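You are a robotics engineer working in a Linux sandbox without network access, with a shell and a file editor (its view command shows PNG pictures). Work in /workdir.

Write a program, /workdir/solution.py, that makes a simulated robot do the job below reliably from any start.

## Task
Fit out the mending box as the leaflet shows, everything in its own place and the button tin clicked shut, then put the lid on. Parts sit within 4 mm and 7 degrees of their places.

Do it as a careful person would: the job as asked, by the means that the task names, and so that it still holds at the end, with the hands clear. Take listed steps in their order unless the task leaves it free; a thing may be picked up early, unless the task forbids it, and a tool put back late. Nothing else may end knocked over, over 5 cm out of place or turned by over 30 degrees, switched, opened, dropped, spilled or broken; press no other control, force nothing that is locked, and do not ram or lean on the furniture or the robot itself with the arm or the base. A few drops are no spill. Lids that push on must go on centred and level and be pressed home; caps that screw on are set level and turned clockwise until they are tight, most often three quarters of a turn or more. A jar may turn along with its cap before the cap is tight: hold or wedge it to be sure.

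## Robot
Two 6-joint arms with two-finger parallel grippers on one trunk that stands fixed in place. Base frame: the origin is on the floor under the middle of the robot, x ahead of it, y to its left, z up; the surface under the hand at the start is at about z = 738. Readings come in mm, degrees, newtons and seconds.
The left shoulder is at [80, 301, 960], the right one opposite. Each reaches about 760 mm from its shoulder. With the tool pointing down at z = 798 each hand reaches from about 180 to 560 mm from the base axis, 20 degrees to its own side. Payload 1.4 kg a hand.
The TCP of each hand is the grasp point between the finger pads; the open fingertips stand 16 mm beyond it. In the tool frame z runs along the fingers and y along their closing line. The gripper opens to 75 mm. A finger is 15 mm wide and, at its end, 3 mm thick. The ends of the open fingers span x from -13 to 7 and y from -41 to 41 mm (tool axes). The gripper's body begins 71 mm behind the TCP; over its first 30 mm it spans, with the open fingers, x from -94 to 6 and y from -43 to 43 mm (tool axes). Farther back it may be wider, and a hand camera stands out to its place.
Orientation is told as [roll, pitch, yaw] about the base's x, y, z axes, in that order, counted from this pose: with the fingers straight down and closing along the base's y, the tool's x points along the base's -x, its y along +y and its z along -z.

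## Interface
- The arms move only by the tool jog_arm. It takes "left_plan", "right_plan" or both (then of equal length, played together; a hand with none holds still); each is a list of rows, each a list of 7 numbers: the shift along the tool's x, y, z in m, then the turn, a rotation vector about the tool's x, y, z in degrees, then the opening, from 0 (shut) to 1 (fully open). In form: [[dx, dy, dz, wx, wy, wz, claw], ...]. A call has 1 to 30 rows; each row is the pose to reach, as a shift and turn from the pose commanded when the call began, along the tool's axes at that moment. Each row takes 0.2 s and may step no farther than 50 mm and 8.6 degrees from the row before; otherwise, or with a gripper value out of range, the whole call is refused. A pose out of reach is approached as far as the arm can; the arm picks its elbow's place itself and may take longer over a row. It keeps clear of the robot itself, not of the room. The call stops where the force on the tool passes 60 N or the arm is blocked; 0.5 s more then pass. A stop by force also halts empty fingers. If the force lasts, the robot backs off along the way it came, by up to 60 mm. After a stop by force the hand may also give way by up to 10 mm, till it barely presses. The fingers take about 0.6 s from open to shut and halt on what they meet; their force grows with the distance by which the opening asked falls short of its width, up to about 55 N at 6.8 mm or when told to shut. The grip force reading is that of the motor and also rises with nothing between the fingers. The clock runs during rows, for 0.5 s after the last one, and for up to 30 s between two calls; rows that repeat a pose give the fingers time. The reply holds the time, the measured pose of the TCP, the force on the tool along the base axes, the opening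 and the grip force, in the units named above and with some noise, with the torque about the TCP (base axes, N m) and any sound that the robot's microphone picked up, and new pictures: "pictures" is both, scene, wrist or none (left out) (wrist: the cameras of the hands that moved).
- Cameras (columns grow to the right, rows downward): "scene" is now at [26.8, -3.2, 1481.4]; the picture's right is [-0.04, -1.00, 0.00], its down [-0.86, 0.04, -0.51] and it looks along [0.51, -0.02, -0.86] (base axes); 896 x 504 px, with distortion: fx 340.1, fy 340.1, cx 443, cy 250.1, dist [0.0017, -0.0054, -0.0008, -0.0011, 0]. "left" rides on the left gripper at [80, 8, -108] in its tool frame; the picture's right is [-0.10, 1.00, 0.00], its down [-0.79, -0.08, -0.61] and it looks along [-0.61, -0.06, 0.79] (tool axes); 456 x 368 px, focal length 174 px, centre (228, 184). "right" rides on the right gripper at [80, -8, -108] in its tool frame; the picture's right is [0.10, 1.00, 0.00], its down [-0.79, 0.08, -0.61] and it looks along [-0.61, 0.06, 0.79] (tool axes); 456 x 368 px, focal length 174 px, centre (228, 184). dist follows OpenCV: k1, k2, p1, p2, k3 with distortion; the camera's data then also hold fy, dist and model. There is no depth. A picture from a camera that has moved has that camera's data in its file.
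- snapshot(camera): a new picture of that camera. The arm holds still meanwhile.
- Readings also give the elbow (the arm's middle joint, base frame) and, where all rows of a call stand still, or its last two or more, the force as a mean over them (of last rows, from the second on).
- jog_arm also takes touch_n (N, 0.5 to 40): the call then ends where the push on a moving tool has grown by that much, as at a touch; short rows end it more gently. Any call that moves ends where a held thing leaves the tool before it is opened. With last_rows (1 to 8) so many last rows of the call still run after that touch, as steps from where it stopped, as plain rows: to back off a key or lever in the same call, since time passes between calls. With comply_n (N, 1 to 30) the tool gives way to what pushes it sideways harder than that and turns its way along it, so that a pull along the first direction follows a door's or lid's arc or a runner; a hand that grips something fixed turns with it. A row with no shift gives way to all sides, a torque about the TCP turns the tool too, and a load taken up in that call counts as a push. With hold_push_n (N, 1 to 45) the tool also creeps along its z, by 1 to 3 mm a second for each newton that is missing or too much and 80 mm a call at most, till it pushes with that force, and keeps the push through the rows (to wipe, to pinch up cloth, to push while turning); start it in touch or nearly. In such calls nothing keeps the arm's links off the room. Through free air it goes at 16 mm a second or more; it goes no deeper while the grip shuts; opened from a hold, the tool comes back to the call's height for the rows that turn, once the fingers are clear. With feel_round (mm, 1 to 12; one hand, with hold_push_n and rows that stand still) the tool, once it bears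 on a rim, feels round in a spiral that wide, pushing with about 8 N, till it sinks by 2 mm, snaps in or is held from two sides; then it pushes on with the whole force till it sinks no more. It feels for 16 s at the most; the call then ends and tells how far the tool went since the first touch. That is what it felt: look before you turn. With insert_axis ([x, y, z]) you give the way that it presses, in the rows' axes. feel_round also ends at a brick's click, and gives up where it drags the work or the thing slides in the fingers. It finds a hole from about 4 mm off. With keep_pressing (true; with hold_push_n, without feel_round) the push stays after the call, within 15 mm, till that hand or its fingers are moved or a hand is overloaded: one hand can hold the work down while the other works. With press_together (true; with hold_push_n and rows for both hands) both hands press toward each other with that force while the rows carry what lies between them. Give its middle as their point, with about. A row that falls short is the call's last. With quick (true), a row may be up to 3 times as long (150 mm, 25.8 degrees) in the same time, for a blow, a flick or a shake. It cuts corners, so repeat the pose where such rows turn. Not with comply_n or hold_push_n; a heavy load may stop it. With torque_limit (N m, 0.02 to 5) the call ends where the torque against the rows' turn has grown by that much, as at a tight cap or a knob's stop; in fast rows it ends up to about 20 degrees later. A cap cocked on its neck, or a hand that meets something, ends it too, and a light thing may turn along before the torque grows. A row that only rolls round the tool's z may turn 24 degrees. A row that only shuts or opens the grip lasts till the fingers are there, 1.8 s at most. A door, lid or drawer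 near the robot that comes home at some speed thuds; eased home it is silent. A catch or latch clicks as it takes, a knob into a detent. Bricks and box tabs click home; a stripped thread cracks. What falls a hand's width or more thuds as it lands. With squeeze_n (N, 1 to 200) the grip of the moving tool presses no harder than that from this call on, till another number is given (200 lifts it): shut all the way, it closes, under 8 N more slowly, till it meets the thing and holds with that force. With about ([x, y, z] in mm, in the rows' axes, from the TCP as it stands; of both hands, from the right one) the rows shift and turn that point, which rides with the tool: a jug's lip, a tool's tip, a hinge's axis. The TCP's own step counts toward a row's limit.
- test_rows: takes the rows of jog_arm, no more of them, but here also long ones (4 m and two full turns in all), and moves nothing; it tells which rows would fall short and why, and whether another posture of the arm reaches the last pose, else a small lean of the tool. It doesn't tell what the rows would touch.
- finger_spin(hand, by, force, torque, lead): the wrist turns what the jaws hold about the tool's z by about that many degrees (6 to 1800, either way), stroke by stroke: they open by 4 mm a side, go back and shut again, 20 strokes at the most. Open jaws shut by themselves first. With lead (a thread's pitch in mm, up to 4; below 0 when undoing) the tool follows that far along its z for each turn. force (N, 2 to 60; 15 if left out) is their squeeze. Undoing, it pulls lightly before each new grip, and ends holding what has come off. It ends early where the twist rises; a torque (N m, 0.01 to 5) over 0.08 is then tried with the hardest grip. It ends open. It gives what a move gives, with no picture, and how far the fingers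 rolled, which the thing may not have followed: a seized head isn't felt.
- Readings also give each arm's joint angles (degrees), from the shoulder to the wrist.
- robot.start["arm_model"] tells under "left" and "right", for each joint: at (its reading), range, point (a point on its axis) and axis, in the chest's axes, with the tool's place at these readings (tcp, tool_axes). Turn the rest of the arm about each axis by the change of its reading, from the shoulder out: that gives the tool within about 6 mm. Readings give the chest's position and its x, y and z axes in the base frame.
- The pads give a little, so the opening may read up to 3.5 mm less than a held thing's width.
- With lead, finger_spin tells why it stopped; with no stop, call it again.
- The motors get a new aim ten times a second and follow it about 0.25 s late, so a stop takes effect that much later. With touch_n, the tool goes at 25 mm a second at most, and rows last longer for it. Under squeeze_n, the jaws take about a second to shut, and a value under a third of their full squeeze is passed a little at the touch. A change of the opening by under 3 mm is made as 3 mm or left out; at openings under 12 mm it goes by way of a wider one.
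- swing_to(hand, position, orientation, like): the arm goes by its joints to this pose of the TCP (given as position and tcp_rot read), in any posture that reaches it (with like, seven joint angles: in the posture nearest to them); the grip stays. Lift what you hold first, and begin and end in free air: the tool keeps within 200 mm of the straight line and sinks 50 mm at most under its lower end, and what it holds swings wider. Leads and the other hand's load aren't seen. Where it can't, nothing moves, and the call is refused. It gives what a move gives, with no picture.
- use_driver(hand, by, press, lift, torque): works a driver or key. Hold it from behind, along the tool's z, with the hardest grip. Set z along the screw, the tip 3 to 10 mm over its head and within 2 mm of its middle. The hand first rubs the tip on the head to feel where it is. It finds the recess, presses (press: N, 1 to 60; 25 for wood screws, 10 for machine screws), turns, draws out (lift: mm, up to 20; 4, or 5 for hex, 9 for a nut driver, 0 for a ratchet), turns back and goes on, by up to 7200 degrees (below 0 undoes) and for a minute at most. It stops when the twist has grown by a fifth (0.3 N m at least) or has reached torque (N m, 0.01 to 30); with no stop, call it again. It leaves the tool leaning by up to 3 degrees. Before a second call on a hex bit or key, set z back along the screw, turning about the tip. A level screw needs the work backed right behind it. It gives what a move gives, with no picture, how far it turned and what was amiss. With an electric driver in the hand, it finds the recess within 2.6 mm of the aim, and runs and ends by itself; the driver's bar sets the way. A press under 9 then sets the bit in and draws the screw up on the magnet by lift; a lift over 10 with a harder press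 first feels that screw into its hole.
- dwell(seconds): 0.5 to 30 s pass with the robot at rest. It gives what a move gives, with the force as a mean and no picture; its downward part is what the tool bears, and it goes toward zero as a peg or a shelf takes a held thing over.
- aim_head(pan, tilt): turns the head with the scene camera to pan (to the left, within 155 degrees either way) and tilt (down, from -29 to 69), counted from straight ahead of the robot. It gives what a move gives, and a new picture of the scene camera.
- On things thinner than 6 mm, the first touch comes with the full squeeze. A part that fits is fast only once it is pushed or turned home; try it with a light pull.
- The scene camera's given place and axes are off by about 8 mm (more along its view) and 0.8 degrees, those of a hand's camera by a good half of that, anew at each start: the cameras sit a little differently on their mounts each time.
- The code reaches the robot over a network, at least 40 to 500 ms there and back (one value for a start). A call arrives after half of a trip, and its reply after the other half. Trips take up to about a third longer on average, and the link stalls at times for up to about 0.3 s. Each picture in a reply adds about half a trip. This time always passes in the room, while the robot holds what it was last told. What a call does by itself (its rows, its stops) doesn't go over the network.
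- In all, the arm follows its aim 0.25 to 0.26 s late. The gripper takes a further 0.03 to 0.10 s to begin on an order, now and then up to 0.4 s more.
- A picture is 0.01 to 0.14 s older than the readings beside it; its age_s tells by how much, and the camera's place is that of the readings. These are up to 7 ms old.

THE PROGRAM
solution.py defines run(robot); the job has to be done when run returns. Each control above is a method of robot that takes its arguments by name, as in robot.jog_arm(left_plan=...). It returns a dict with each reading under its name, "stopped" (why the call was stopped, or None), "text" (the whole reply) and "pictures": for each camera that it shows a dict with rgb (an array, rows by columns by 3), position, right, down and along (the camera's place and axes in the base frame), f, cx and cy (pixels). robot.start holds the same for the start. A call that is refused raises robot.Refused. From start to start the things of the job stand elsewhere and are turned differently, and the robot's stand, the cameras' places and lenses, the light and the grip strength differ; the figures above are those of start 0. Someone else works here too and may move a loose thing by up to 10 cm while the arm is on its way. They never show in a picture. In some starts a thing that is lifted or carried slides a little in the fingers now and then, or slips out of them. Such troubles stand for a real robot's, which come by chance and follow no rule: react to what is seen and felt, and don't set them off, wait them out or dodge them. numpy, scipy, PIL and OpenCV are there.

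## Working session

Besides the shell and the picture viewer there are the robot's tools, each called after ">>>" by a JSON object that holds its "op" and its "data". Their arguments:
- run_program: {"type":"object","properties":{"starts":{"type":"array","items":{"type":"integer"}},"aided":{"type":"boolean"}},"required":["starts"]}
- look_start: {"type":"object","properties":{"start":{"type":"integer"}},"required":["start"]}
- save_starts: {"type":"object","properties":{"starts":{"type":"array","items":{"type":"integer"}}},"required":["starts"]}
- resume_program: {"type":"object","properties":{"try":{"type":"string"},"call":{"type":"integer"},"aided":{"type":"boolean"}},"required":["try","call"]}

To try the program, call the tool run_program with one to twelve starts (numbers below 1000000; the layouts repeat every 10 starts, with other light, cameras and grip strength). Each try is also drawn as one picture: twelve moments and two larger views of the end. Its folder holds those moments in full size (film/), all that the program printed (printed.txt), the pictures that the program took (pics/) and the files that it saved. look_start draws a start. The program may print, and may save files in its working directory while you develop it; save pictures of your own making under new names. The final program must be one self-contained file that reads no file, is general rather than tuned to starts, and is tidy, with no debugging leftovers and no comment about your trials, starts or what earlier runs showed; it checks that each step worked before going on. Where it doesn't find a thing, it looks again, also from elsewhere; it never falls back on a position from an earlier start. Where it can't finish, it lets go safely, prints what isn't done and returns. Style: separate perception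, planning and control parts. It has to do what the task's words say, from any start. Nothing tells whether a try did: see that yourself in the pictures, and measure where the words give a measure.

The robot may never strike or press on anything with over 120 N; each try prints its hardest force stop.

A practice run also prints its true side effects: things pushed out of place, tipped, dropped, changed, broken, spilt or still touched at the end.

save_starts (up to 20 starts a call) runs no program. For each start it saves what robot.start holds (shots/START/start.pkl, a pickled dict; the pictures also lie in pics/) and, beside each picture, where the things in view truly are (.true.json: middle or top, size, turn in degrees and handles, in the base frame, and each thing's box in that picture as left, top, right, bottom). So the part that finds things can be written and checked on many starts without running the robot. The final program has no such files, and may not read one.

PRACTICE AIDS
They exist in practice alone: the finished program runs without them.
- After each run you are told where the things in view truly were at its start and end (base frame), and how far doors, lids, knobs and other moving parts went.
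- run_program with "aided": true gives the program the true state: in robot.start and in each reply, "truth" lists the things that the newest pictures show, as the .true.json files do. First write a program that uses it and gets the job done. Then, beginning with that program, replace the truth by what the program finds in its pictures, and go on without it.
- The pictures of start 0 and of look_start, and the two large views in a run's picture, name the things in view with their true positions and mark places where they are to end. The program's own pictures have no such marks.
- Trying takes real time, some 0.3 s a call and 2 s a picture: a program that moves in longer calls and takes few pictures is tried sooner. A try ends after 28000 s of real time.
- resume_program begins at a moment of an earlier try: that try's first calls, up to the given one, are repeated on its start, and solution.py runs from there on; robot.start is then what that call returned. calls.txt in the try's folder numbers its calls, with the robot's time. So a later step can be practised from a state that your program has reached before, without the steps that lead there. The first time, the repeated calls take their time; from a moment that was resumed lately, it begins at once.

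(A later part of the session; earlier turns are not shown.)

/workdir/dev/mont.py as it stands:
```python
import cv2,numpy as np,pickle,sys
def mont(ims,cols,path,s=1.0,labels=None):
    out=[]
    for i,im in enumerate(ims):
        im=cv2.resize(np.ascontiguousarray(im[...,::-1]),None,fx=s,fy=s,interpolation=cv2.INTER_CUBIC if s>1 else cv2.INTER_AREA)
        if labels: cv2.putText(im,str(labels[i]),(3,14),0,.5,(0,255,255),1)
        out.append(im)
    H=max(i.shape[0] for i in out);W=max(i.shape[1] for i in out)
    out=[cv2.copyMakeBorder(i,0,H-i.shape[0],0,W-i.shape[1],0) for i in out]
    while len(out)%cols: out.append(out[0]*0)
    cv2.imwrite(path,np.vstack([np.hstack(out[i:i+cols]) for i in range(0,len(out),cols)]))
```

```bash
cd /workdir && cat src/c_vision.py src/c_vision2.py
```

```text
# ======================================================================================
# Perception
# ======================================================================================

class View:
    """A picture with a pinhole camera; told is the camera's pose as given, T as estimated."""

    def __init__(self, picture, camera=None, reply=None):
        self.camera, self.reply, self.hands, self.spotter = camera, reply, [], None
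        self.f, self.centre = picture["f"], np.array([picture["cx"], picture["cy"]]) - 0.5
        self.rgb = np.asarray(picture["rgb"], np.float32)
        if picture.get("dist") is not None:
            K = np.array([[self.f, 0, self.centre[0]], [0, self.f, self.centre[1]], [0, 0, 1]])
            real = K.copy()
            real[1, 1] = picture.get("fy", self.f)
            maps = cv2.initUndistortRectifyMap(real, np.asarray(picture["dist"], float), None, K,
                                               self.rgb.shape[1::-1], cv2.CV_32FC1)
            self.rgb = np.clip(cv2.remap(self.rgb, *maps, cv2.INTER_CUBIC, borderMode=cv2.BORDER_REPLICATE), 0, 255)
        self.size = np.array(self.rgb.shape[1::-1])
        self.told = np.eye(4)
        self.told[:3, :3] = Rotation.from_matrix(np.c_[picture["right"], picture["down"], picture["along"]]).as_matrix()
        self.told[:3, 3] = picture["position"]
        self.T = self.told.copy()

    @property
    def eye(self):
        return self.T[:3, 3]

    def project(self, points):
        local = (points - self.eye) @ self.T[:3, :3]
        return local[..., :2] / np.maximum(local[..., 2:], 1e-3) * self.f + self.centre

    def rays(self, pixels):
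        flat = (np.asarray(pixels, float) - self.centre) / self.f
        return unit(np.concatenate([flat, np.ones_like(flat[..., :1])], -1)) @ self.T[:3, :3].T

    def on_level(self, pixels, z):
        rays = self.rays(pixels)
        return self.eye + rays * ((z - self.eye[2]) / np.minimum(rays[..., 2:], -1e-3))

    def shows(self, pixels, margin=0):
        return ((pixels > margin) & (pixels < self.size - 1 - margin)).all(-1)

    def sample(self, pixels, image=None):
        """Interpolated values of the picture, or of a map of its size, at a 2-D array of pixels."""
        return cv2.remap(self.rgb if image is None else image, np.float32(pixels), None, cv2.INTER_LINEAR,
                         borderMode=cv2.BORDER_REPLICATE)


class Outline:
    """The visible edges of a body in a view, each with the colours expected across it."""

    ACROSS = np.arange(-3.25, 3.3, 0.5)

    def __init__(self, view, body, others):
        self.view, self.body = view, body
        scene = [body] + [b for b in others if b.name != body.name]
        points, tangents = body.edges(view.eye)
        world = body.outward(points)
        keep = np.flatnonzero(view.shows(view.project(world), 4))
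        offset = world[keep] - view.eye
        distance = np.linalg.norm(offset, axis=1)
        keep = keep[trace(scene, view.eye, offset / distance[:, None])[0] > distance - 0.3]
        pixels = view.project(world[keep])
        along = unit(view.project(body.outward(points[keep] + 0.1 * tangents[keep])) - pixels)
        normals = along[:, ::-1] * [1, -1]
        rays = view.rays(pixels[:, None] + self.ACROSS[:, None] * normals[:, None])
        colours = trace(scene, view.eye, rays.reshape(-1, 3))[1].reshape(-1, len(self.ACROSS), 3)
        steps = np.diff(colours, axis=1)
        clear = np.linalg.norm(steps[:, steps.shape[1] // 2], axis=1) > 22
        self.points, self.pixels, self.normals = points[keep][clear], pixels[clear], normals[clear]
        self.index = keep[clear]
        self.steps = ndimage.gaussian_filter1d(steps[clear], 1.7, axis=1, mode="constant")

    def __len__(self):
        return len(self.points)

    def match(self, span):
        """Scores how well the picture agrees with each edge at shifts up to span pixels across it."""
        self.shifts = np.arange(-2 * span, 2 * span + 1) / 2
        across = np.arange(-3.25 - span, 3.3 + span, 0.5)
        line = self.pixels[:, None] + across[:, None] * self.normals[:, None]
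        along = (self.normals[:, ::-1] * [1, -1])[:, None]
        seen = np.diff(sum(self.view.sample(line + k * along) for k in (-0.8, 0, 0.8)) / 3, axis=1)
        count = self.steps.shape[1]
        window = np.exp(-0.5 * ((np.arange(count) - count // 2) / 4.0) ** 2)[:, None].astype(np.float32)
        slides = np.lib.stride_tricks.sliding_window_view(seen, count, axis=1)
        common = np.einsum("nsck,nkc->ns", slides, self.steps * window)
        power = np.einsum("nsck,k->ns", slides * slides, window[:, 0])
        expected = (self.steps ** 2 * window).sum((1, 2))[:, None]
        self.scores = np.maximum(common, 0) / np.sqrt(expected * (power + 0.08 * expected + 40))

    def offsets(self):
        """How far each edge has moved across itself since the outline was taken."""
        return ((self.view.project(self.body.outward(self.points)) - self.pixels) * self.normals).sum(1)

    def best(self, near, spread):
        """Each edge's most likely shift, given that it lies about so near to a guess, and its score."""
        s = self.scores
        peaks = np.where((s[:, 1:-1] >= s[:, :-2]) & (s[:, 1:-1] > s[:, 2:]), s[:, 1:-1], 0)
        k = (peaks ** 3 / (1 + ((self.shifts[1:-1] - near[:, None]) / spread) ** 2)).argmax(1) + 1
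        rows = np.arange(len(s))
        a, b, c = s[rows, k - 1], s[rows, k], s[rows, k + 1]
        return self.shifts[k] + np.clip(0.25 * (c - a) / np.maximum(2 * b - a - c, 1e-6), -0.5, 0.5), peaks[rows, k - 1]

    def agreement(self):
        """The share of the edges that the picture shows where the body now puts them."""
        now = self.offsets()
        shift, score = self.best(now, 0.7)
        return float(np.mean((score > 0.5) & (np.abs(shift - now) < 0.9)))


def fit(arrange, count, sights, spans=(5, 2), extra=None):
    """Fits models to pictures.

    arrange(x) places cameras and bodies by count numbers that are a priori standard normal.
    sights() gives (view, body, other bodies) for all that is to be compared. extra(), if given,
    returns further residuals in units of their uncertainty. Returns x, its covariance and the outlines.
    """
    x, covariance, outlines = np.zeros(count), np.eye(count), []
    for span in spans:
        arrange(x)
        outlines = [o for o in (Outline(*sight) for sight in sights()) if len(o) >= 6]
        if not outlines:
            break

        def readings(values):
            arrange(values)
            return np.concatenate([o.offsets() for o in outlines] + [extra() if extra else []])

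        for outline in outlines:
            outline.match(span)
        base = readings(x)
        J = np.array([readings(x + 1e-3 * e) - base for e in np.eye(count)]).T / 1e-3
        ends = np.cumsum([len(o) for o in outlines])
        step = np.zeros(count)
        for spread in np.geomspace(span * 0.8, 0.45, 9):
            now = base + J @ step
            wanted, weights = np.zeros(len(base)), np.ones(len(base))
            for outline, end in zip(outlines, ends):
                rows = slice(end - len(outline), end)
                wanted[rows], score = outline.best(now[rows], spread)
                trust = np.clip((score - 0.3) / 0.5, 0, 1) ** 2 / (1 + ((wanted[rows] - now[rows]) / spread / 1.5) ** 2) ** 2
                weights[rows] = trust / (spread ** 2 * (1 + len(outline) / 150))
            covariance = np.linalg.inv(J.T @ (J * weights[:, None]) + np.eye(count))
            step = covariance @ (J.T @ (weights * (wanted - base)) - x)
        x = x + step
    arrange(x)
    return x, covariance, outlines


def search(arrange, trials, sight):
    """Of many trial values for arrange, the one whose edges fall best on those of the picture."""
    arrange(np.zeros(trials.shape[1]))
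    outline = Outline(*sight)
    view, body = outline.view, outline.body
    if len(outline) < 6:
        return np.zeros(trials.shape[1])
    some = np.linspace(0, len(outline) - 1, min(len(outline), 400)).astype(int)
    drift = []
    for e in np.eye(trials.shape[1]):
        arrange(1e-3 * e)
        drift.append((view.project(body.outward(outline.points[some])) - outline.pixels[some]) / 1e-3)
    smooth = cv2.GaussianBlur(view.rgb, (0, 0), 1.2)
    slopes = [cv2.Sobel(smooth, -1, *order, scale=1 / 8) for order in ((1, 0), (0, 1))]
    strength = np.sqrt((slopes[0] ** 2 + slopes[1] ** 2).sum(2, keepdims=True) + 60)
    expected = unit(outline.steps[some, 5:8].sum(1))
    scores = []
    for batch in np.array_split(trials, 1 + len(trials) // 1000):
        pixels = outline.pixels[some] + np.tensordot(batch, drift, 1)
        scores.append(sum(np.einsum("tnc,nc->t", view.sample(pixels, slopes[k] / strength) * view.shows(pixels)[..., None],
                                    expected * outline.normals[some, k, None]) for k in (0, 1)))
    best = trials[np.concatenate(scores).argmax()]
    arrange(best)
    return best


def grid(*ranges):
    """All combinations of steps within each (reach, step) to either side of zero."""
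    axes = [np.arange(-int(reach / step), int(reach / step) + 1) * step for reach, step in ranges]
    return np.stack(np.meshgrid(*axes, indexing="ij"), -1).reshape(-1, len(axes)).astype(float)


UNLIKE = 2.3
CELL = 4.0
MAP = np.stack(np.meshgrid(np.arange(40, 960, CELL), np.arange(-900, 1000, CELL), [0.0]), -1)[:, :, 0]


def chroma(rgb):
    """Two numbers for the hue and depth of a colour, and the logarithm of its brightness."""
    total = rgb.sum(-1, keepdims=True) + 45
    return np.concatenate([rgb @ np.float32([[0.71, 0.41], [-0.71, 0.41], [0, -0.82]]) / total, np.log(total)], -1)


def tint(rgb):
    """A colour in units of how much the look of one paint varies."""
    c = chroma(rgb)
    depth = np.linalg.norm(c[..., :2], axis=-1, keepdims=True) + 1e-6
    return np.concatenate([2.8 * c[..., :2] * np.arcsinh(depth / 0.1) / depth, 2.2 * c[..., 2:]], -1)


def unlike(gap):
    return np.minimum(np.log1p((gap * gap).sum(-1)), UNLIKE)


def pixel_grid(width, height):
    return np.stack(np.meshgrid(np.arange(width), np.arange(height)), -1)


def blurred(image, sigma):
    return cv2.GaussianBlur(np.float32(image), (0, 0), sigma)


def commonest(hues, usual):
    """The most frequent of the hues that are not far from the usual one."""
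    weights = np.exp(-0.5 * ((hues - usual) ** 2).sum(1) / 0.028 ** 2)
    counts = np.histogram2d(*(hues - usual).T, 81, [(-0.1, 0.1)] * 2, weights=weights)[0]
    return usual + (np.array(np.unravel_index(blurred(counts, 3).argmax(), counts.shape)) - 40) * 0.2 / 81


def room_within(area):
    """How far each cell of an area of the map lies from its border."""
    return cv2.distanceTransform(np.uint8(area), cv2.DIST_L2, 5) * CELL


def grown(area, distance):
    return room_within(~area) <= distance if distance > 0 else room_within(area) > -distance


def filled_hull(area):
    hull = cv2.convexHull(np.int32(np.argwhere(area)[:, ::-1]))
    return cv2.fillConvexPoly(np.zeros(area.shape, np.uint8), hull, 1) > 0


class Spotter:
    """Finds things in one view by their colours, where the backdrop does not explain the picture."""

    def __init__(self, view, backdrop, level, top):
        self.view, self.backdrop = view, backdrop
        shape = view.rgb.shape[:2]
        _, expected, owner = trace(backdrop, view.eye, view.rays(pixel_grid(*view.size)).reshape(-1, 3))
        grounds = np.array([body.solids[0].paint for body in backdrop] + ["table"])[owner].reshape(shape)
        colours = chroma(blurred(view.rgb, 0.7))
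        strange, light, cover = np.full(shape, UNLIKE), 0.0, 1e-3
        self.bare = self.like_tray = np.zeros(shape, bool)
        spots = view.on_level(pixel_grid(*view.size), level)[..., :2]
        over_top = view.sample((spots - MAP[0, 0, :2]) / CELL, np.float32(top)) > 0.5
        for paint in ("table", "tray"):
            usual, samples = chroma(np.float32(PAINT[paint])), colours[(grounds == paint) & over_top][::7]
            if len(samples) < 50:
                continue
            off = (colours[..., :2] - commonest(samples[:, :2], usual[:2])) / 0.02
            bare = (grounds == paint) & ((off * off).sum(-1) < 2)
            for _ in range(2):
                weight, total = blurred(bare, 10) + 1e-4, blurred(bare * (colours[..., 2] - usual[2]), 10)
                brighter = colours[..., 2] - usual[2] - total / weight
                bare &= np.abs(brighter) < 0.3
            self.like_tray = ((off * off).sum(-1) < 2) & ~self.bare
            light, cover, self.bare = light + total, cover + weight, self.bare | bare
            gap = np.dstack([off, np.maximum(brighter, 0) / 0.14, np.minimum(brighter, 0) / 0.55])
            strange = np.minimum(strange, np.where(weight > 0.01, unlike(gap), UNLIKE))
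        light = np.clip(blurred(light, 12) / blurred(cover, 12), -0.8, 0.4)
        self.lit = np.float32(view.rgb * np.exp(-0.8 * light)[..., None])
        built = np.where(np.isin(grounds, ("table", "tray")), UNLIKE, unlike(tint(self.lit) - tint(expected).reshape(*shape, 3)))
        built[np.isin(grounds, ("paper", "basket")) | (grounds == "table") & ~over_top] = 1.0
        built[grounds == "hand"] = 0
        self.strange = np.float32(np.minimum(strange, ndimage.minimum_filter(built, 3)))

    def mapped(self, image, level):
        pixels = self.view.project(MAP + UP * level)
        return (self.view.sample(pixels, np.float32(image)) > 0.5) & self.view.shows(pixels)

    def places(self, body, level, others, area, count):
        """Where within an area of the table's map the body's colours gather most."""
        view = self.view
        points = MAP + UP * level
        pixels = view.project(points)
        strange = self.strange.copy()
        for other in others:
            corners = view.project(other.outward(other.corners))
            if np.abs(corners).max() < 5000:
                cv2.fillConvexPoly(strange, cv2.convexHull(np.int32(corners.round())), 0)
        seen = tint(view.sample(pixels, self.lit))
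        shades = tint(np.outer((1, 0.7, 0.45), PAINT[body.paint]))
        gain = view.sample(pixels, strange) - 0.4 - np.min([unlike(seen - shade) for shade in shades], 0)
        gain = np.maximum(gain, 0) * view.shows(pixels) * grown(area, 30)
        width = 0.4 * body.reach / CELL
        gain = (blurred(gain, width) - 0.8 * blurred(gain, 2.2 * width)) * area
        places, least = [], 0.15 * max(gain.max(), 0.02)
        while len(places) < count and gain.max() > least:
            places.append(points[np.unravel_index(gain.argmax(), gain.shape)])
            gain[np.linalg.norm(points - places[-1], axis=-1) < max(0.85 * body.reach, 20)] = 0
        return places


class Patch:
    """A small square of a view around a place, in which poses of a thing are compared with the picture."""

    def __init__(self, spotter, thing, place, others, leeway):
        self.view, self.thing, self.place = view, _, _ = spotter.view, thing, place
        distance, along = length(place - view.eye), unit(place - view.eye)
        self.grain = max(thing.grain, 0.6 * distance / view.f)
        self.width, self.slide = 2 * int(thing.reach * thing.scale * 1.1 / self.grain) + 7, int(leeway / self.grain)
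        right = unit(np.cross(along, view.T[:3, 1]))
        self.axes = np.array([right, np.cross(along, right)]) * self.grain
        size = self.width + 2 * self.slide
        points = place + (pixel_grid(size, size) - size // 2) @ self.axes
        pixels, rays = view.project(points), unit(points - view.eye)
        self.seen = tint(view.sample(pixels, spotter.lit))
        depth, colour, owner = (a.reshape(size, size, *a.shape[1:]) for a in trace(others + spotter.backdrop, view.eye, rays.reshape(-1, 3)))
        explained = np.where((owner >= 0) & (owner < len(others)), 0.7 * unlike(self.seen - tint(colour)), UNLIKE)
        self.strange = np.minimum(view.sample(pixels, spotter.strange), ndimage.minimum_filter(explained, 3))
        self.open = (depth > distance - 0.6 * thing.reach) & view.shows(pixels)
        self.rays = rays[self.slide:size - self.slide, self.slide:size - self.slide].reshape(-1, 3)
        self.gains = {}

    def gain(self, key, colour):
        """How much better than the backdrop this colour explains each pixel, for each slide."""
        if key not in self.gains:
            gain = np.float32((self.strange - 0.3 - unlike(self.seen - tint(colour))) * self.open)
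            self.gains[key] = np.lib.stride_tricks.sliding_window_view(gain, (2 * self.slide + 1,) * 2)
        return self.gains[key]

    def centred(self, T, point):
        """The pose shifted on its level until the thing's middle is seen at a point."""
        middle = self.thing.at(T).centre
        return moved(T, self.view.on_level(self.view.project(point), middle[2]) - middle) if self.slide else T

    def match(self, T):
        """Slides the thing to where it explains most; gives the area explained, the area in view and the pose."""
        T = self.centred(T, self.place)
        _, colour, owner = trace([self.thing.at(T)], self.view.eye, self.rays)
        gap, nearest = ndimage.distance_transform_edt(owner.reshape(-1, self.width) < 0, return_indices=True)
        rows, columns = np.nonzero(gap <= 3)
        colour = colour.reshape(-1, self.width, 3)[tuple(nearest[:, rows, columns])]
        keys, firsts, groups = np.unique(np.round(np.log(colour) * 5) @ [1, 64, 4096], return_index=True, return_inverse=True)
        inside, beside, total = gap[rows, columns] == 0, gap[rows, columns] > 1, np.zeros((2 * self.slide + 1,) * 2)
        for group, (key, first) in enumerate(zip(keys, firsts)):
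            gain, own, rim = self.gain(key, colour[first]), inside & (groups == group), beside & (groups == group)
            total += gain[rows[own], columns[own]].sum(0) - 0.8 * np.maximum(gain[rows[rim], columns[rim]], 0).sum(0)
        down, across = np.unravel_index(total.argmax(), total.shape)
        in_view = self.open[rows[inside] + down, columns[inside] + across].sum()
        T = self.centred(T, self.place + (np.array([across, down]) - self.slide) @ self.axes)
        return total.max() / (UNLIKE - 0.3) * self.grain ** 2, in_view * self.grain ** 2, T
```

```bash
cd /workdir && cat src/d_calibration.py src/e_world.py
```

```text
def tool_read(reply, side):
    T = pose(reply[side + "_position"])
    T[:3, :3] = Rotation.from_euler("xyz", reply[side + "_tcp_rot"], degrees=True).as_matrix() * [-1, 1, -1]
    return T


class Calibration:
    """A Kalman filter for the errors of arms and cameras, with the box as its measuring mark."""

    ARM_SPREADS = {
        "base": (2.5, 2.5, 3.0, 0.3, 0.3, 0.01),
        "joints": (0.6, 0.4, 0.4, 2.2, 1.8, 2.2),
        "sag": (0.3, 0.15, 0.08),
        "play": (0.08, 0.05, 0.04, 0.06, 0.04, 0.08),
        "tool": (0.8, 0.5, 1.3, 0.3, 0.3, 0.3),
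    }
    USUAL_SAG = np.array([0.4, 0.1, 0.22])
    LAG = np.array([0.10, 0.06, 0.02, 0.03, 0.03, 0.05])
    TRUE_POSTURE = np.array([0.0, 35.0, 70.0, 75.0, 0.0, 0.0])

    def __init__(self, start):
        spreads = {"box": (200, 200, 15, 30), "scale": (0.05,), "scene": (5, 5, 9, 0.6, 0.6, 0.6)}
        spreads.update({(side, key): spread for side in SIDES for key, spread in self.ARM_SPREADS.items()})
        ends = np.cumsum([len(spread) for spread in spreads.values()])
        self.slots = {key: np.arange(end - len(spreads[key]), end) for key, end in zip(spreads, ends)}
        self.state, self.covariance = np.zeros(ends[-1]), np.diag(np.concatenate(list(spreads.values())) ** 2)
        self.state[self.slots["scale"]] = 1.0
        self.joints = {side: joints_for(side, tool_read(start, side)) for side in SIDES}
        self.sense = {side: np.zeros(6) for side in SIDES}
        self.mounts = {side: inverse(tool_read(start, side)) @ View(start["pictures"][side]).told for side in SIDES}

    def __getitem__(self, key):
        return self.state[self.slots[key]]

    @property
    def box_pose(self):
        return pose(self["box"][:3], UP * self["box"][3])

    @property
    def scale(self):
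        return self["scale"][0]

    def joint_errors(self, side, joints):
        """By how much the joints truly stand beyond their readings."""
        levers = np.subtract(*(np.sin(np.radians(np.cumsum(q[1:4]))) for q in (joints, self.TRUE_POSTURE)))
        loads = np.cumsum((levers * [0.55, 0.35, 0.1])[::-1])[::-1] / [1.0, 0.45, 0.1]
        sag = np.r_[0, (self.USUAL_SAG + self[side, "sag"]) * loads, 0, 0]
        return self[side, "joints"] + self[side, "play"] + sag - self.LAG * self.sense[side]

    def base_error(self, side):
        """The arm's misplacement as a whole; straight ahead the joints' errors hardly shift the TCP."""
        read, true = (joint_frames(side, self.TRUE_POSTURE + error)[-1][:3, 3] for error in (0, self[side, "joints"]))
        return moved(np.eye(4), self[side, "base"][:3] + read - true, self[side, "base"][3:], read)

    def true_tool(self, side, read):
        joints = joints_for(side, read)
        bent = joint_frames(side, joints + self.joint_errors(side, joints))[-1] @ inverse(joint_frames(side, joints)[-1])
        return self.base_error(side) @ bent @ read @ pose(*self[side, "tool"].reshape(2, 3))

    def reading_for(self, side, tool):
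        """The reading at which the tool truly has this pose."""
        joints = joints_for(side, inverse(self.base_error(side)) @ tool @ inverse(pose(*self[side, "tool"].reshape(2, 3))))
        return joint_frames(side, joints - self.joint_errors(side, joints - self[side, "joints"]))[-1]

    def room(self, side, tools):
        """How far tool poses lie within the arm's range: in degrees of a joint, or in mm of its stretch."""
        joints = joints_for(side, inverse(self.base_error(side)) @ tools) - self[side, "joints"]
        rooms = np.minimum(joints - JOINT_LIMITS[0], JOINT_LIMITS[1] - joints)
        rooms[..., 2] = np.minimum(rooms[..., 2], 515.6 - 516.2 * np.cos(np.radians(joints[..., 2] - 13.8) / 2))
        return rooms.min(-1)

    def camera_pose(self, view):
        if view.camera == "scene":
            return view.told @ pose(*self["scene"].reshape(2, 3))
        return self.true_tool(view.camera, tool_read(view.reply, view.camera)) @ self.mounts[view.camera]

    def travelled(self, side, read):
        """Follows the arm: each joint lags against its last turn, and its other play is forgotten as it turns."""
        turns = joints_for(side, read) - self.joints[side]
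        self.joints[side] = self.joints[side] + turns
        self.sense[side] = np.clip(self.sense[side] + turns / 0.12, -1, 1)
        slots = self.slots[side, "play"]
        kept = np.exp(-np.abs(turns).max() / 25) * (0.8 + 0.2 * np.exp(-np.abs(turns) / 0.3))
        self.state[slots] *= kept
        self.covariance[slots] *= kept[:, None]
        self.covariance[:, slots] *= kept
        self.covariance[slots, slots] += (1 - kept ** 2) * np.square(self.ARM_SPREADS["play"])

    def box_may_have_moved(self, distance):
        slots = self.slots["box"]
        self.covariance[slots, slots] += np.square([distance, distance, 0, distance / 2.5])

    def fix_frame(self):
        """From now on the box's present pose and size count as true, so that things found stay where they are."""
        slots = np.r_[self.slots["box"], self.slots["scale"]]
        tied = self.covariance[slots]
        self.covariance = self.covariance - tied.T @ np.linalg.solve(tied[:, slots] * (1 + 1e-6), tied)

    def mount_camera(self, side, views):
        """Finds how a camera sits on its hand from the open fingers, which stay sharp in the mean of its views."""
        view, given = copy.copy(views[0]), self.mounts[side]
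        view.rgb = np.mean([v.rgb for v in views], 0)
        sight = view, Body("fingers", finger_solids(FULL_OPENING), np.eye(4)), [Body("palm", palm_solids(FULL_OPENING), np.eye(4))]

        def arrange(x):
            view.T = moved(given, x[:3] * 3, x[3:] * 0.3)

        search(arrange, grid(*[(3, 0.33)] * 3, *[(0, 1)] * 3), sight)
        given = view.T
        fit(arrange, 6, lambda: [sight], (6, 4, 2))
        self.mounts[side] = view.T

    def learn(self, view, box, noise, limit=np.inf):
        """Takes in a view that was fitted to the box, unless it is more surprising than the limit.

        noise is the covariance of the camera's fitted pose. Returns the surprise, which is about 6 as a rule.
        """
        seen = inverse(box.T) @ view.T

        def misfit(state):
            self.state = state
            scaled = seen.copy()
            scaled[:3, 3] *= self.scale / box.scale
            return difference(self.box_pose @ scaled, self.camera_pose(view))

        before = state = self.state.copy()
        for _ in range(2):
            base = misfit(state)
            J = np.array([misfit(state + 1e-4 * e) - base for e in np.eye(len(state))]).T / 1e-4
            news = J @ (state - before) - base
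            weight = np.linalg.inv(J @ self.covariance @ J.T + noise)
            gain = self.covariance @ J.T @ weight
            state = before + gain @ news
        self.state, surprise = before, news @ weight @ news
        if surprise < limit:
            self.state, self.covariance = state, self.covariance - gain @ J @ self.covariance
            self.covariance = (self.covariance + self.covariance.T) / 2
        return surprise


USUAL_TABLE = 740.0
LARGE = 150
DOUBTFUL, SURE = 0.08, 0.25


class World:
    """What is known about the things on the table, and how pictures add to it."""

    def __init__(self, start):
        self.calibration = Calibration(start)
        self.box = Thing("box", box_solids())
        self.table, self.top = USUAL_TABLE, (np.abs(MAP[..., :2] - (500, 100)) < (300, 600)).all(-1)
        self.balance = dict.fromkeys(("scene", *SIDES), 1)
        self.trays, self.furniture, self.steps, self.parts = [], [], [], []

    def fixed(self):
        return [thing for thing in (self.box, PLATFORM, *self.trays, *self.furniture) if thing.T is not None]

    def known(self, but=None):
        return [part for part in self.parts if part.T is not None and (but is None or part.name != but.name)]

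    def ground(self, point):
        """The height of what lies under a point."""
        for holder in self.trays + [self.box] * bool(self.parts):
            if (np.abs(holder.inward(point)[:2]) < holder.bounds[0, 1, :2]).all():
                return self.table + holder.bounds[0, 1, 2] * holder.scale
        return self.table

    def seat(self, part):
        return self.box.T @ part.seat

    def view(self, reply, camera):
        view = View(reply["pictures"][camera], camera, reply)
        view.rgb = view.rgb * self.balance[camera]
        return self.place_camera(view)

    def balance_colours(self, views):
        """Takes the colour cast of one camera from how it sees the lining of the empty box."""
        floor = self.box.outward(grid((120, 8), (70, 8), (0, 1)) + UP * FLOOR)
        seen = np.vstack([view.sample(view.project(floor)[None])[0][view.shows(view.project(floor)) & (
            trace([self.box] + view.hands, view.eye, unit(floor - view.eye))[0] > np.linalg.norm(floor - view.eye, axis=1) - 0.1)]
            for view in views])
        cast = np.median((seen + 1) / (seen + 1).mean(1, keepdims=True), 0) * np.mean(PAINT["lining"]) / PAINT["lining"]
        self.balance[views[0].camera] = gains = np.float32(cast ** -0.7)
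        for view in views:
            view.rgb, view.spotter = view.rgb * gains, None

    def place_camera(self, view):
        """Gives the view the camera pose and the hands that the readings imply."""
        view.T, view.spotter, view.hands = self.calibration.camera_pose(view), None, []
        for side in SIDES:
            tool = self.calibration.true_tool(side, tool_read(view.reply, side))
            view.hands.append(hand_body(round(view.reply[side + "_grip_width"])).at(tool))
            view.hands += limb_bodies(side, tool) if side != view.camera else []
        return view

    def spotter(self, view, thing):
        backdrop = [body for body in self.fixed() + self.known() if body.reach > LARGE and body.name != thing.name] + view.hands
        if view.spotter is None or view.spotter.backdrop != backdrop:
            view.spotter = Spotter(view, backdrop, self.table, self.top)
        return view.spotter

    def neighbours(self, thing):
        return [part for part in self.known(thing) if part.reach <= LARGE]

    # ---- poses of single things

    def fitted(self, thing, T, views, resting):
        """The pose near T at which the thing's edges fall on those in the views, of which the last counts as true."""
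        body, views = thing.at(T), [copy.copy(view) for view in views]
        centre, cameras = body.centre, [view.T for view in views]
        slide = max(2 * thing.grain, 3.5)
        turn = min(np.degrees(1.5 * slide / thing.reach), 12)
        spreads = np.array([slide, slide, 0.9, 0.3, 0.3, turn] if resting else [slide, slide, 5, 10, 10, 10])

        def arrange(x):
            body.T = moved(T, *(x[:6] * spreads).reshape(2, 3), centre)
            for view, camera, shift in zip(views, cameras, x[6:].reshape(-1, 3)):
                view.T = moved(camera, shift)

        scenery = self.fixed() + self.known(thing)
        spans = (7, 5, 3, 2) if thing.reach > 80 else (3, 2) if views[-1].camera == "scene" else (6, 3, 2)
        outlines = fit(arrange, 3 + 3 * len(views), lambda: [(view, body, scenery + view.hands) for view in views], spans)[2]
        body.agreement = sum(o.agreement() * len(o) for o in outlines) / (sum(map(len, outlines)) + 4)
        return body

    def rated(self, body, views):
        """Notes on a fitted body how much of the pictures it explains, and how certain that makes it."""
        areas = [Patch(self.spotter(view, body), body, body.centre, self.neighbours(body), 0).match(body.T)[:2]
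                 for view in views if view.shows(view.project(body.centre))]
        explained, in_view = np.sum(areas + [(0, 0)], 0)
        body.merit = explained * (body.agreement + 0.15)
        body.certainty = body.merit / (in_view + 0.15 * body.reach ** 2)
        return body

    def rested(self, thing, T, view):
        """The nearest resting pose, at the same place in the view, and how many mm it differs from T."""
        ups = np.array([(rest @ thing.symmetries)[:, 2, :3] for rest in thing.rests]).reshape(-1, 3) @ T[:3, :3].T
        up, centre = ups[ups[:, 2].argmax()], thing.at(T).centre
        T = moved(T, turn=unit(np.cross(up, UP)) * angle_between(up, UP), about=centre)
        drop, ray = self.ground(centre) - thing.at(T).foot, unit(centre - view.eye)
        shift = np.r_[ray[:2] * drop * ray[2] / max(ray[2] ** 2, 0.3), drop]
        return moved(T, shift), np.hypot(drop, np.radians(angle_between(up, UP)) * min(thing.reach, 40))

    def refined(self, thing, T, views):
        """The thing fitted and rated near T: at rest on the ground, unless the pictures show that it leans or lies higher."""
        level, off = self.rested(thing, T, views[-1])
        best = self.rated(self.fitted(thing, level, views, True), views)
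        if off > 3 or len(views) > 1:
            free = self.rated(self.fitted(thing, T if off > 3 else best.T, views, False), views)
            if self.rested(thing, free.T, views[-1])[1] > 3 and free.merit > best.merit + (0 if off > 3 else 0.1) * abs(best.merit):
                return free
        return best

    def spotted(self, thing, views, area):
        """The best match for the thing within an area of the table, as seen in the last view; None if there is none."""
        spotter, others, matches = self.spotter(views[-1], thing), self.neighbours(thing), []
        ways = thing.ways_to_rest(np.degrees(3 * thing.grain / thing.reach))
        middle = np.mean([thing.at(rest).centre[2] - thing.at(rest).foot for rest in thing.rests])
        for place in spotter.places(thing, self.table + middle + 3, others, area, 5 if thing.reach < LARGE else 3):
            patch = Patch(spotter, thing, place, others, max(0.55 * thing.reach, 12))
            foot = [*place[:2], self.ground(place) if isinstance(thing, Part) else self.table]
            found = sorted((patch.match(thing.standing(way, foot)) for way in ways), key=lambda match: -match[0])
            matches += [match for k, match in enumerate(found[:12]) if all(
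                length(difference(thing.likest(match[2], better[2]), better[2])[3:]) > 40 for better in found[:k])]
        matches.sort(key=lambda match: -match[0])
        bodies = [self.refined(thing, T, views) for gain, _, T in matches[:5] if gain > max(0.45 * matches[0][0], 0)]
        return max(bodies, key=lambda body: body.merit, default=None)

    # ---- the box as the measuring mark

    def register(self, view, swing=0.0, limit=40):
        """Fits the camera of a view to the box and learns from that; swing is how far its aim may be off."""
        self.place_camera(view)
        box, expected = self.box.at(self.box.T), view.T
        own = view.hands[0 if view.camera == "left" else -1] if view.camera in SIDES else None

        def sight():
            hands = [body.at(view.T @ inverse(expected) @ body.T) if body is own else body for body in view.hands]
            return view, box, self.known() + self.trays + hands

        def aim(x):
            view.T = moved(expected, turn=x, about=own.outward((-44, 0, -100)) if own else None)

        def arrange(x):
            view.T = moved(guess, *(x * spreads).reshape(2, 3))

        if swing:
            search(aim, grid(*[(swing, swing / 10)] * 3), sight())
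        guess, spreads = view.T, np.repeat((10.0, 3.0) if swing else (4.0, 1.0), 3)
        _, covariance, outlines = fit(arrange, 6, lambda: [sight()], (8, 6, 4, 2) if swing else (6, 3, 2))
        view.agreement = outlines[0].agreement() * len(outlines[0]) / (len(outlines[0]) + 30) if outlines else 0.0
        noise = 0.6 * covariance * np.outer(spreads, spreads) + np.diag(np.repeat((0.05, 0.01), 3)) ** 2
        view.surprise = self.calibration.learn(view, box, noise, limit) if view.agreement > 0.35 else np.inf
        view.hands = sight()[2][-len(view.hands):]
        if view.surprise >= limit:
            self.place_camera(view)
            return False
        view.in_box = inverse(box.T) @ view.T
        self.move_box(self.calibration.box_pose)
        view.T = self.box.T @ view.in_box
        return True

    def move_box(self, T):
        for part in self.known():
            if part.seated:
                part.T = T @ inverse(self.box.T) @ part.T
        self.calibration.state[:4] = [*T[:3, 3], heading(T[:3, 0])]
        self.box.T, self.box.scale, self.table = self.calibration.box_pose, self.calibration.scale, T[2, 3]

    # ---- the table as a whole

    def find_top(self, views):
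        """Maps the table's top from views of the head's camera."""
        bare = np.any([self.spotter(view, self.box).mapped(view.spotter.bare, self.table) for view in views], 0)
        labels, _ = ndimage.label(grown(grown(bare, -14), 14))
        sizes = np.bincount(labels.ravel()) * (np.arange(labels.max() + 1) > 0)
        self.top = filled_hull(sizes[labels] > 0.12 * sizes.max()) if sizes.any() else self.top
        for view in views:
            view.spotter = None

    def best_of(self, thing, views, area):
        """Looks for a large thing in each view; notes and returns whether it was found."""
        bodies = [self.spotted(thing, [view], area) for view in views]
        best = max(filter(None, bodies), key=lambda body: body.merit, default=None)
        if best:
            thing.T, thing.certainty = best.T, best.certainty
        return best is not None

    def find_box(self, views):
        self.find_top(views)
        found = self.box.at(None)
        if not self.best_of(found, views, grown(self.top, -60)):
            return False
        self.move_box(moved(found.T, UP * (self.table - found.T[2, 3])))
        return sum(self.register(view, 2, np.inf) for view in views) > 0

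    def find_furniture(self, views):
        self.furniture = []
        for thing in Thing("leaflet", leaflet_solids()), Thing("basket", basket_solids(), paint="cloth", turns=2):
            if self.best_of(thing, views, self.top):
                self.furniture.append(thing)

    def find_trays(self, views):
        """The tray with the stands is known by its shape, any other by having the same colour."""
        self.trays, tray = [], Thing("notions tray", notions_tray_solids(), self.box.scale)
        tray.grain = 8.0
        if not self.best_of(tray, views, grown(self.top, -60)):
            return
        self.trays = [tray]
        fittings = Thing(tray.name, tray.solids[5:], tray.scale)
        tray.T = max((tray.T, tray.T @ spin(180)), key=lambda T: self.fitted(fittings, T, views, True).agreement)
        tray.T = self.fitted(tray, tray.T, views, True).T
        alike = np.any([self.spotter(view, self.box).mapped(view.spotter.like_tray, self.table + TRAY_FLOOR) for view in views], 0)
        alike &= grown(self.top, -10) & ~grown(footprints([tray, self.box, *self.furniture]), 15)
        labels, count = ndimage.label(grown(grown(alike, -5), 30))
        if count:
            cells = MAP[alike & (labels == np.bincount(labels.ravel())[1:].argmax() + 1)]
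            middle, size, angle = cv2.minAreaRect(np.float32(cells[:, :2]))
            if min(size) > 150:
                self.trays.append(Body("tray", tray_solids(np.add(size, 8) / 2), pose((*middle, self.table), UP * angle)))

    def in_view(self, part, view):
        """The share of the part that the view shows."""
        points = part.outward(part.middle + 0.7 * (part.corners[::max(len(part.corners) // 25, 1)] - part.middle))
        depth = trace(self.fixed() + self.known(part) + view.hands, view.eye, unit(points - view.eye))[0]
        return np.mean((depth > np.linalg.norm(points - view.eye, axis=1) - 5) & view.shows(view.project(points), 5))

    def search_for(self, parts, views):
        """Looks for parts in the last view, the plainest first, and keeps each match that is better than what was known."""
        for part in sorted(parts, key=lambda part: -part.reach + 12 * (part.paint in ("black", "white", "silver"))):
            best = self.spotted(part, views, grown(self.top, 12 if part.reach < 80 else -20) & ~footprints(self.furniture))
            if best and best.certainty > max(part.certainty, DOUBTFUL):
                part.T, part.certainty = best.T, best.certainty


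def footprints(bodies):
    """The cells of the table's map that the bodies cover."""
    covered = np.zeros(MAP.shape[:2], np.uint8)
    for body in bodies:
        cells = (body.outward(body.corners) - MAP[0, 0])[:, :2] / CELL
        cv2.fillConvexPoly(covered, cv2.convexHull(np.int32(cells.round())), 1)
    return covered > 0
```

```bash
cd /workdir && cat dev/dv.py dev/det2.py dev/cal1.py; cat dev/ex2.py
```

```text
import sys,glob,pickle,time,json,os
os.environ['OMP_NUM_THREADS']=os.environ['OPENBLAS_NUM_THREADS']='1'
sys.path.insert(0,'/workdir/dev')
from mont import mont
for f in sorted(glob.glob('/workdir/src/[a-z]_*.py')): exec(compile(open(f).read(),f,'exec'),globals())
np.set_printoptions(suppress=True,linewidth=200,precision=2)
def render(view,bodies,s=1):
    W,H=view.size*s
    g=np.stack(np.meshgrid((np.arange(W)+.5)/s-.5,(np.arange(H)+.5)/s-.5),-1)
    return np.clip(trace(bodies,view.eye,view.rays(g).reshape(-1,3))[1],0,255).reshape(H,W,3).astype(np.uint8)
def overlay(view,bodies,s=3,box=None,others=(),gain=1.0,col=(0,255,255)):
    x0,y0,x1,y1=box if box is not None else (0,0,*view.size)
    M=np.array([[s,0,-x0*s+(s-1)/2],[0,s,-y0*s+(s-1)/2]],float)
    im=cv2.warpAffine(np.clip(view.rgb*gain,0,255).astype(np.uint8),M,(int((x1-x0)*s),int((y1-y0)*s)),flags=cv2.INTER_CUBIC)
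    for b in bodies:
        P,Tn=b.edges(view.eye);w=b.outward(P);d=np.linalg.norm(w-view.eye,axis=1)
        k=(trace(list(bodies)+list(others),view.eye,unit(w-view.eye))[0]>d-.3)&view.shows(view.project(w))
        for p,q in zip(view.project(b.outward(P[k]-.6*Tn[k])),view.project(b.outward(P[k]+.6*Tn[k]))):
            cv2.line(im,tuple(np.int32((M@[*p,1])*16).tolist()),tuple(np.int32((M@[*q,1])*16).tolist()),col,1,cv2.LINE_AA,4)
    return im
def around(view,P,r):
    c=view.project(np.asarray(P,float));return (c[0]-r,c[1]-r,c[0]+r,c[1]+r)
def tcp(o,side):
    T=np.eye(4);T[:3,:3]=Rotation.from_euler('xyz',o[side+'_tcp_rot'],degrees=True).as_matrix()@np.diag([-1.,1,-1]);T[:3,3]=o[side+'_position'];return T
_L={}
def getlog(s):
    if s not in _L: _L.clear();_L[s]=pickle.load(open(f'/workdir/runs/004_start{s}/log.pkl' if s<10 else '/workdir/runs/003_start3/log.pkl','rb'))
    return _L[s]
def getview(s,i):
    global CAL
    if 'CAL' not in globals(): CAL=pickle.load(open('/workdir/dev/cal1.pkl','rb'))
    o=getlog(s)[i];(c,p),=o['pictures'].items();v=View(p,c);T,B,sc=CAL[s]['T'][i];T=inverse(B)@T;T[:3,3]*=CAL[s]['scale']/sc;v.T=CAL[s]['box']@T;v.scale=CAL[s]['scale'];v.table=CAL[s]['box'][2,3]
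    v.hand=[Body('hand',finger_solids(o[c+'_grip_width'])+palm_solids(75),v.T@inverse(CAL[s]['mounts'][c]))] if c!='scene' else [];return v
def patch(view,P,size=80,n=240,gain=1.15):
    "upright virtual view"
    z=unit(P-view.eye);x=unit(np.cross(z,UP));d=length(P-view.eye)
    w=View(dict(f=n*d/size,cx=n/2,cy=n/2,rgb=np.zeros((n,n,3)),right=x,down=np.cross(z,x),along=z,position=view.eye))
    g=np.stack(np.meshgrid(np.arange(n),np.arange(n)),-1)
    w.rgb=np.clip(cv2.remap(view.rgb,np.float32(view.project(view.eye+w.rays(g)*d)),None,cv2.INTER_CUBIC)*gain,0,255);return w
def truth(s,upto=45):
    T={}
    for o in getlog(s)[:upto]:
        for t in o.get('truth',[]): T[t['name']]=t
    return T

def oldworld(s):
    "World on the exploration logs, cameras from cal1"
    v=getview(s,5);w=World(getlog(s)[0]);w.calibration.state[4]=v.scale;w.move_box(CAL[s]['box'])
    def V(i):
        v=getview(s,i);v.reply=getlog(s)[i];v.hands=v.hand+[b for c in SIDES if c!=v.camera for b in limb_bodies(c,tcp(v.reply,c))+[hand_body(75).at(tcp(v.reply,c))]];return v
    return w,V
def tname(n): return {'box lid':'mending box lid','box':'mending box'}.get(n,n.replace(' reel',' thread reel').rstrip(' 12'))
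def terr(p,L):
    E=[(length((p.centre-t['centre'])),t) for t in L if t['name']==tname(p.name)]
    return min(E,key=lambda e:e[0]) if E else (-1,None)
def short(n): return ''.join(x[:3].capitalize() for x in n.replace('needle ','').split())
exec(open('/workdir/dev/dv.py').read())
ims=[]
for s in map(int,sys.argv[1]):
    w,V=oldworld(s);S=[V(3),V(4)];t=[time.time()]
    w.balance_colours(S);w.find_top(S);w.find_furniture(S[:1]);t.append(time.time())
    w.steps=leaflet_steps(w.box.scale);w.parts=sum(w.steps,[]);w.best_of(w.parts[-1],S[1:],grown(w.top,-60));w.find_trays(S);w.find_top(S);t.append(time.time())
    w.search_for(w.parts[:3]+w.parts[-1:],S[1:]);w.search_for([p for p in w.parts if p.certainty<SURE],S[:1]);t.append(time.time())
    L=getlog(s)[5]['truth']
    print(s,np.diff(t).round(),' '.join(f"{short(p.name)}:{p.certainty*100:.0f}"+('-' if p.T is None else f"!ERR{terr(p,L)[0]:.0f}" if terr(p,L)[0]>7 else '') for p in w.parts+w.furniture+w.trays[:1]),flush=True)
    pickle.dump(w,open(f'dev/w{s}.pkl','wb'))
    v=V(5);e=v.project(MAP[w.top&~grown(w.top,-5)]+UP*v.table);e=np.int32(e[v.shows(e)]);v.rgb[e[:,1],e[:,0]]=(255,0,255)
    c=v.project(w.box.centre);ims.append(overlay(v,w.fixed()+w.known(),2.6,(c[0]-300,c[1]-110,c[0]+240,c[1]+80),gain=1.2))
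mont(ims,1,f'v/a{sys.argv[1][0]}.png')
exec(open('/workdir/dev/dv.py').read())
OUT={}
BS=box_solids()
for s in list(range(10))+[33]:
    log=pickle.load(open(f'runs/004_start{s}/log.pkl' if s<10 else 'runs/003_start3/log.pkl','rb'))
    tr={t['name']:t for t in pickle.load(open(f'runs/004_start{s%10}/log.pkl','rb'))[5]['truth']};b=tr['mending box']
    cal=Calibration(log[0]);cal.state[:4]=[b['centre'][0],b['centre'][1],740,b['yaw']];cal.state[4]=b['size'][0]/290+.005
    fing=Body('f',finger_solids(75),np.eye(4));palm=Body('p',palm_solids(75),np.eye(4))
    for c in SIDES:
        L=[o for o in log[:45] if c in o.get('pictures',{}) and o[c+'_grip_width']>74][:5]
        v=View(L[0]['pictures'][c]);v.rgb=np.mean([o['pictures'][c]['rgb'] for o in L],0).astype(np.float32);M=cal.mounts[c]
        def arr(x): v.T=moved(M,x)
        b0=search(arr,grid(*[(9,1)]*3),(v,fing,[palm]))
        def arr(x): v.T=moved(M,b0+x[:3]*3,x[3:]*.3)
        fit(arr,6,lambda:[(v,fing,[palm])],(6,4,2));cal.mounts[c]=v.T
    last={c:tool_read(log[0],c) for c in SIDES};chi=[];err=[]
    V={};OB={}
    for i,o in enumerate(log[:46]):
        for c in SIDES:
            [cal.travelled(c,between(last[c],tool_read(o,c),f)) for f in(.5,.8,.93,1)];last[c]=tool_read(o,c)
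        for c,p in o.get('pictures',{}).items() if i else ():
            v=View(p,c,tool_read(o,c) if c!='scene' else None);v.T=T0=cal.camera_pose(v);V[i]=(T0,cal.box_pose,cal.scale);box=Body('box',BS,cal.box_pose,cal.scale)
            if s<10 and c!='scene' and o.get('tag')!='box' or s>10 and i not in(3,5,6,12,13,14,15,16,17,18,26,27,28,29,36): continue
            hand=Body('hand',finger_solids(o[c+'_grip_width'])+palm_solids(75)) if c!='scene' else None
            oth=lambda:[hand.at(v.T@inverse(cal.mounts[c]))] if hand else []
            W=carry(v.tool_read,(-44,0,-100)) if hand else v.eye.copy()
            def arr(x): v.T=moved(T0,(0,0,0),x,W)
            search(arr,grid(*[(7,.7) if hand else (2,.25)]*3),(v,box,oth()));T1=v.T
            def arr(x): v.T=moved(T1,x[:3]*10,x[3:]*3)
            x,C,O=fit(arr,6,lambda:[(v,box,oth())],(8,6,4,2))
            S=np.array([10]*3+[3]*3);N=C*S*S[:,None]*.6+np.diag([.05]*3+[.01]*3)**2
            if hand: err.append(difference(v.T@inverse(cal.mounts[c]),T0@inverse(cal.mounts[c])))
            chi.append(cal.learn(v,box,N));V[i]=(cal.camera_pose(v),cal.box_pose,cal.scale);OB[i]=(c,v.told,v.T,box.T,box.scale,N)
    print(s,'box err',cal['box']-[*b['centre'][:2],b['foot_top_z'][0],b['yaw']],'size',round(cal.scale*290,1),b['size'][0],end='')
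    print('   ',np.mean(chi),np.median(np.linalg.norm(np.array(err)[:,:3],axis=1)))
    OUT[s]=dict(box=cal.box_pose,scale=cal.scale,T=V,OB=OB,b=b,reads=[{c:tool_read(o,c) for c in SIDES} for o in log[:46]],start=log[0],mounts=cal.mounts)
pickle.dump(OUT,open('dev/cal1.pkl','wb'))
def viewpose(side,P,daz=0,extra=0,h=75,back=15):
    s=1 if side=='left' else -1
    az=np.degrees(np.arctan2(P[1]-300*s,P[0]-60))
    for pull in range(0,200,20):
      for t in range(0,41,5):
        R=toolR(az,t+extra,daz); p=np.array(P,float)+[0,0,h+(t+extra)*.7]+R[:,0]*[back,back,0]-pull*np.array([np.cos(np.radians(az)),np.sin(np.radians(az)),0])
        q=ik(side,p,R)
        if ok(side,p,R) and q[3]>30: return p,R
def run(robot):
    log=[robot.start]
    L=Arm(robot,'left',log);R=Arm(robot,'right',log)
    try:
        L.go([100,600,1000],toolR(82,0))
        R.go([100,-600,1000],toolR(-82,0))
        for pan,tilt in [(30,56),(-15,56),(5,56)]:
            o=robot.aim_head(pan=pan,tilt=tilt);log.append(o)
        T={t['name']:t for t in o['truth']}
        b=T['mending box'];z=b['foot_top_z'][0]+50;Rb=rv([0,0,b['yaw']]);c=np.array([*b['centre'][:2],z])
        at=lambda n:np.array([*T[n]['centre'][:2],z])
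        R.go([300,-300,950],toolR(0,0))
        R.go(*viewpose('right',at('mending box lid'),h=90),pic='wrist',tag='lid')
        R.claw=.3
        R.go(*viewpose('right',at('long divider'),-15,h=60),pic='wrist',tag='div')
        R.claw=1
        for A,side in((R,'right'),(L,'left')):
            s=1 if side=='left' else -1
            for dx,dy,daz,ex,h in[(-60,70,0,0,110),(0,60,70*s,0,40),(0,0,30*s,0,40),(40,-60,0,10,40),(-30,-50,-40*s,0,40),(0,50,-80*s,0,40),(0,50,0,25,40)]:
                A.go(*viewpose(side,c+[dx,dy*s,0],daz,ex,h),pic='wrist',tag='box')
            p0,R0_=viewpose(side,c+[0,50*s,0],0,5,40)
            for d in([0,0,0],[-8,0,0],[0,0,0],[0,8,0],[0,0,0],[0,0,8],[0,0,0]): A.go(p0+d,R0_,pic='wrist',tag='box')
            if A is R:
                R.go([300,-300,950],toolR(0,0));L.go([300,300,950],toolR(0,0))
        for n in('gold thimble','white thread reel','blue thread reel','pin cushion','green needle case','silver thimble'):
            P=at(n);P[0]=max(P[0],300)
            L.go(*viewpose('left',P,0,0,55),pic='wrist',tag=n)
        L.go([300,300,950],toolR(0,0))
        if b['size'][0]==293:
            R.go([330,-120,1030],toolR(70,45),pic='wrist')
            for cl in(1,0):
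              L.claw=cl
              for roll in(-110,-70,-30,10,50,100)[::1 if cl else -1]:
                L.go([380,20,960]+toolR(-45,10,roll)[:,0]*44,toolR(-45,10,roll),tag='hand',pic='both');o=robot.snapshot(camera='right');log[-1]['pictures'].update(o['pictures'])
            L.go([300,300,950],toolR(0,0))
            for p,t in[([575,30,1075],58),([530,-60,1075],52),([520,-150,1075],50),([520,-150,975],45),([560,-60,975],45),([590,30,975],45)]:
                if ok('right',p,toolR(-5,t)): R.go(p,toolR(-5,t),pic='wrist',tag='leaf')
    finally:
        pickle.dump(log,open('log.pkl','wb'))
```

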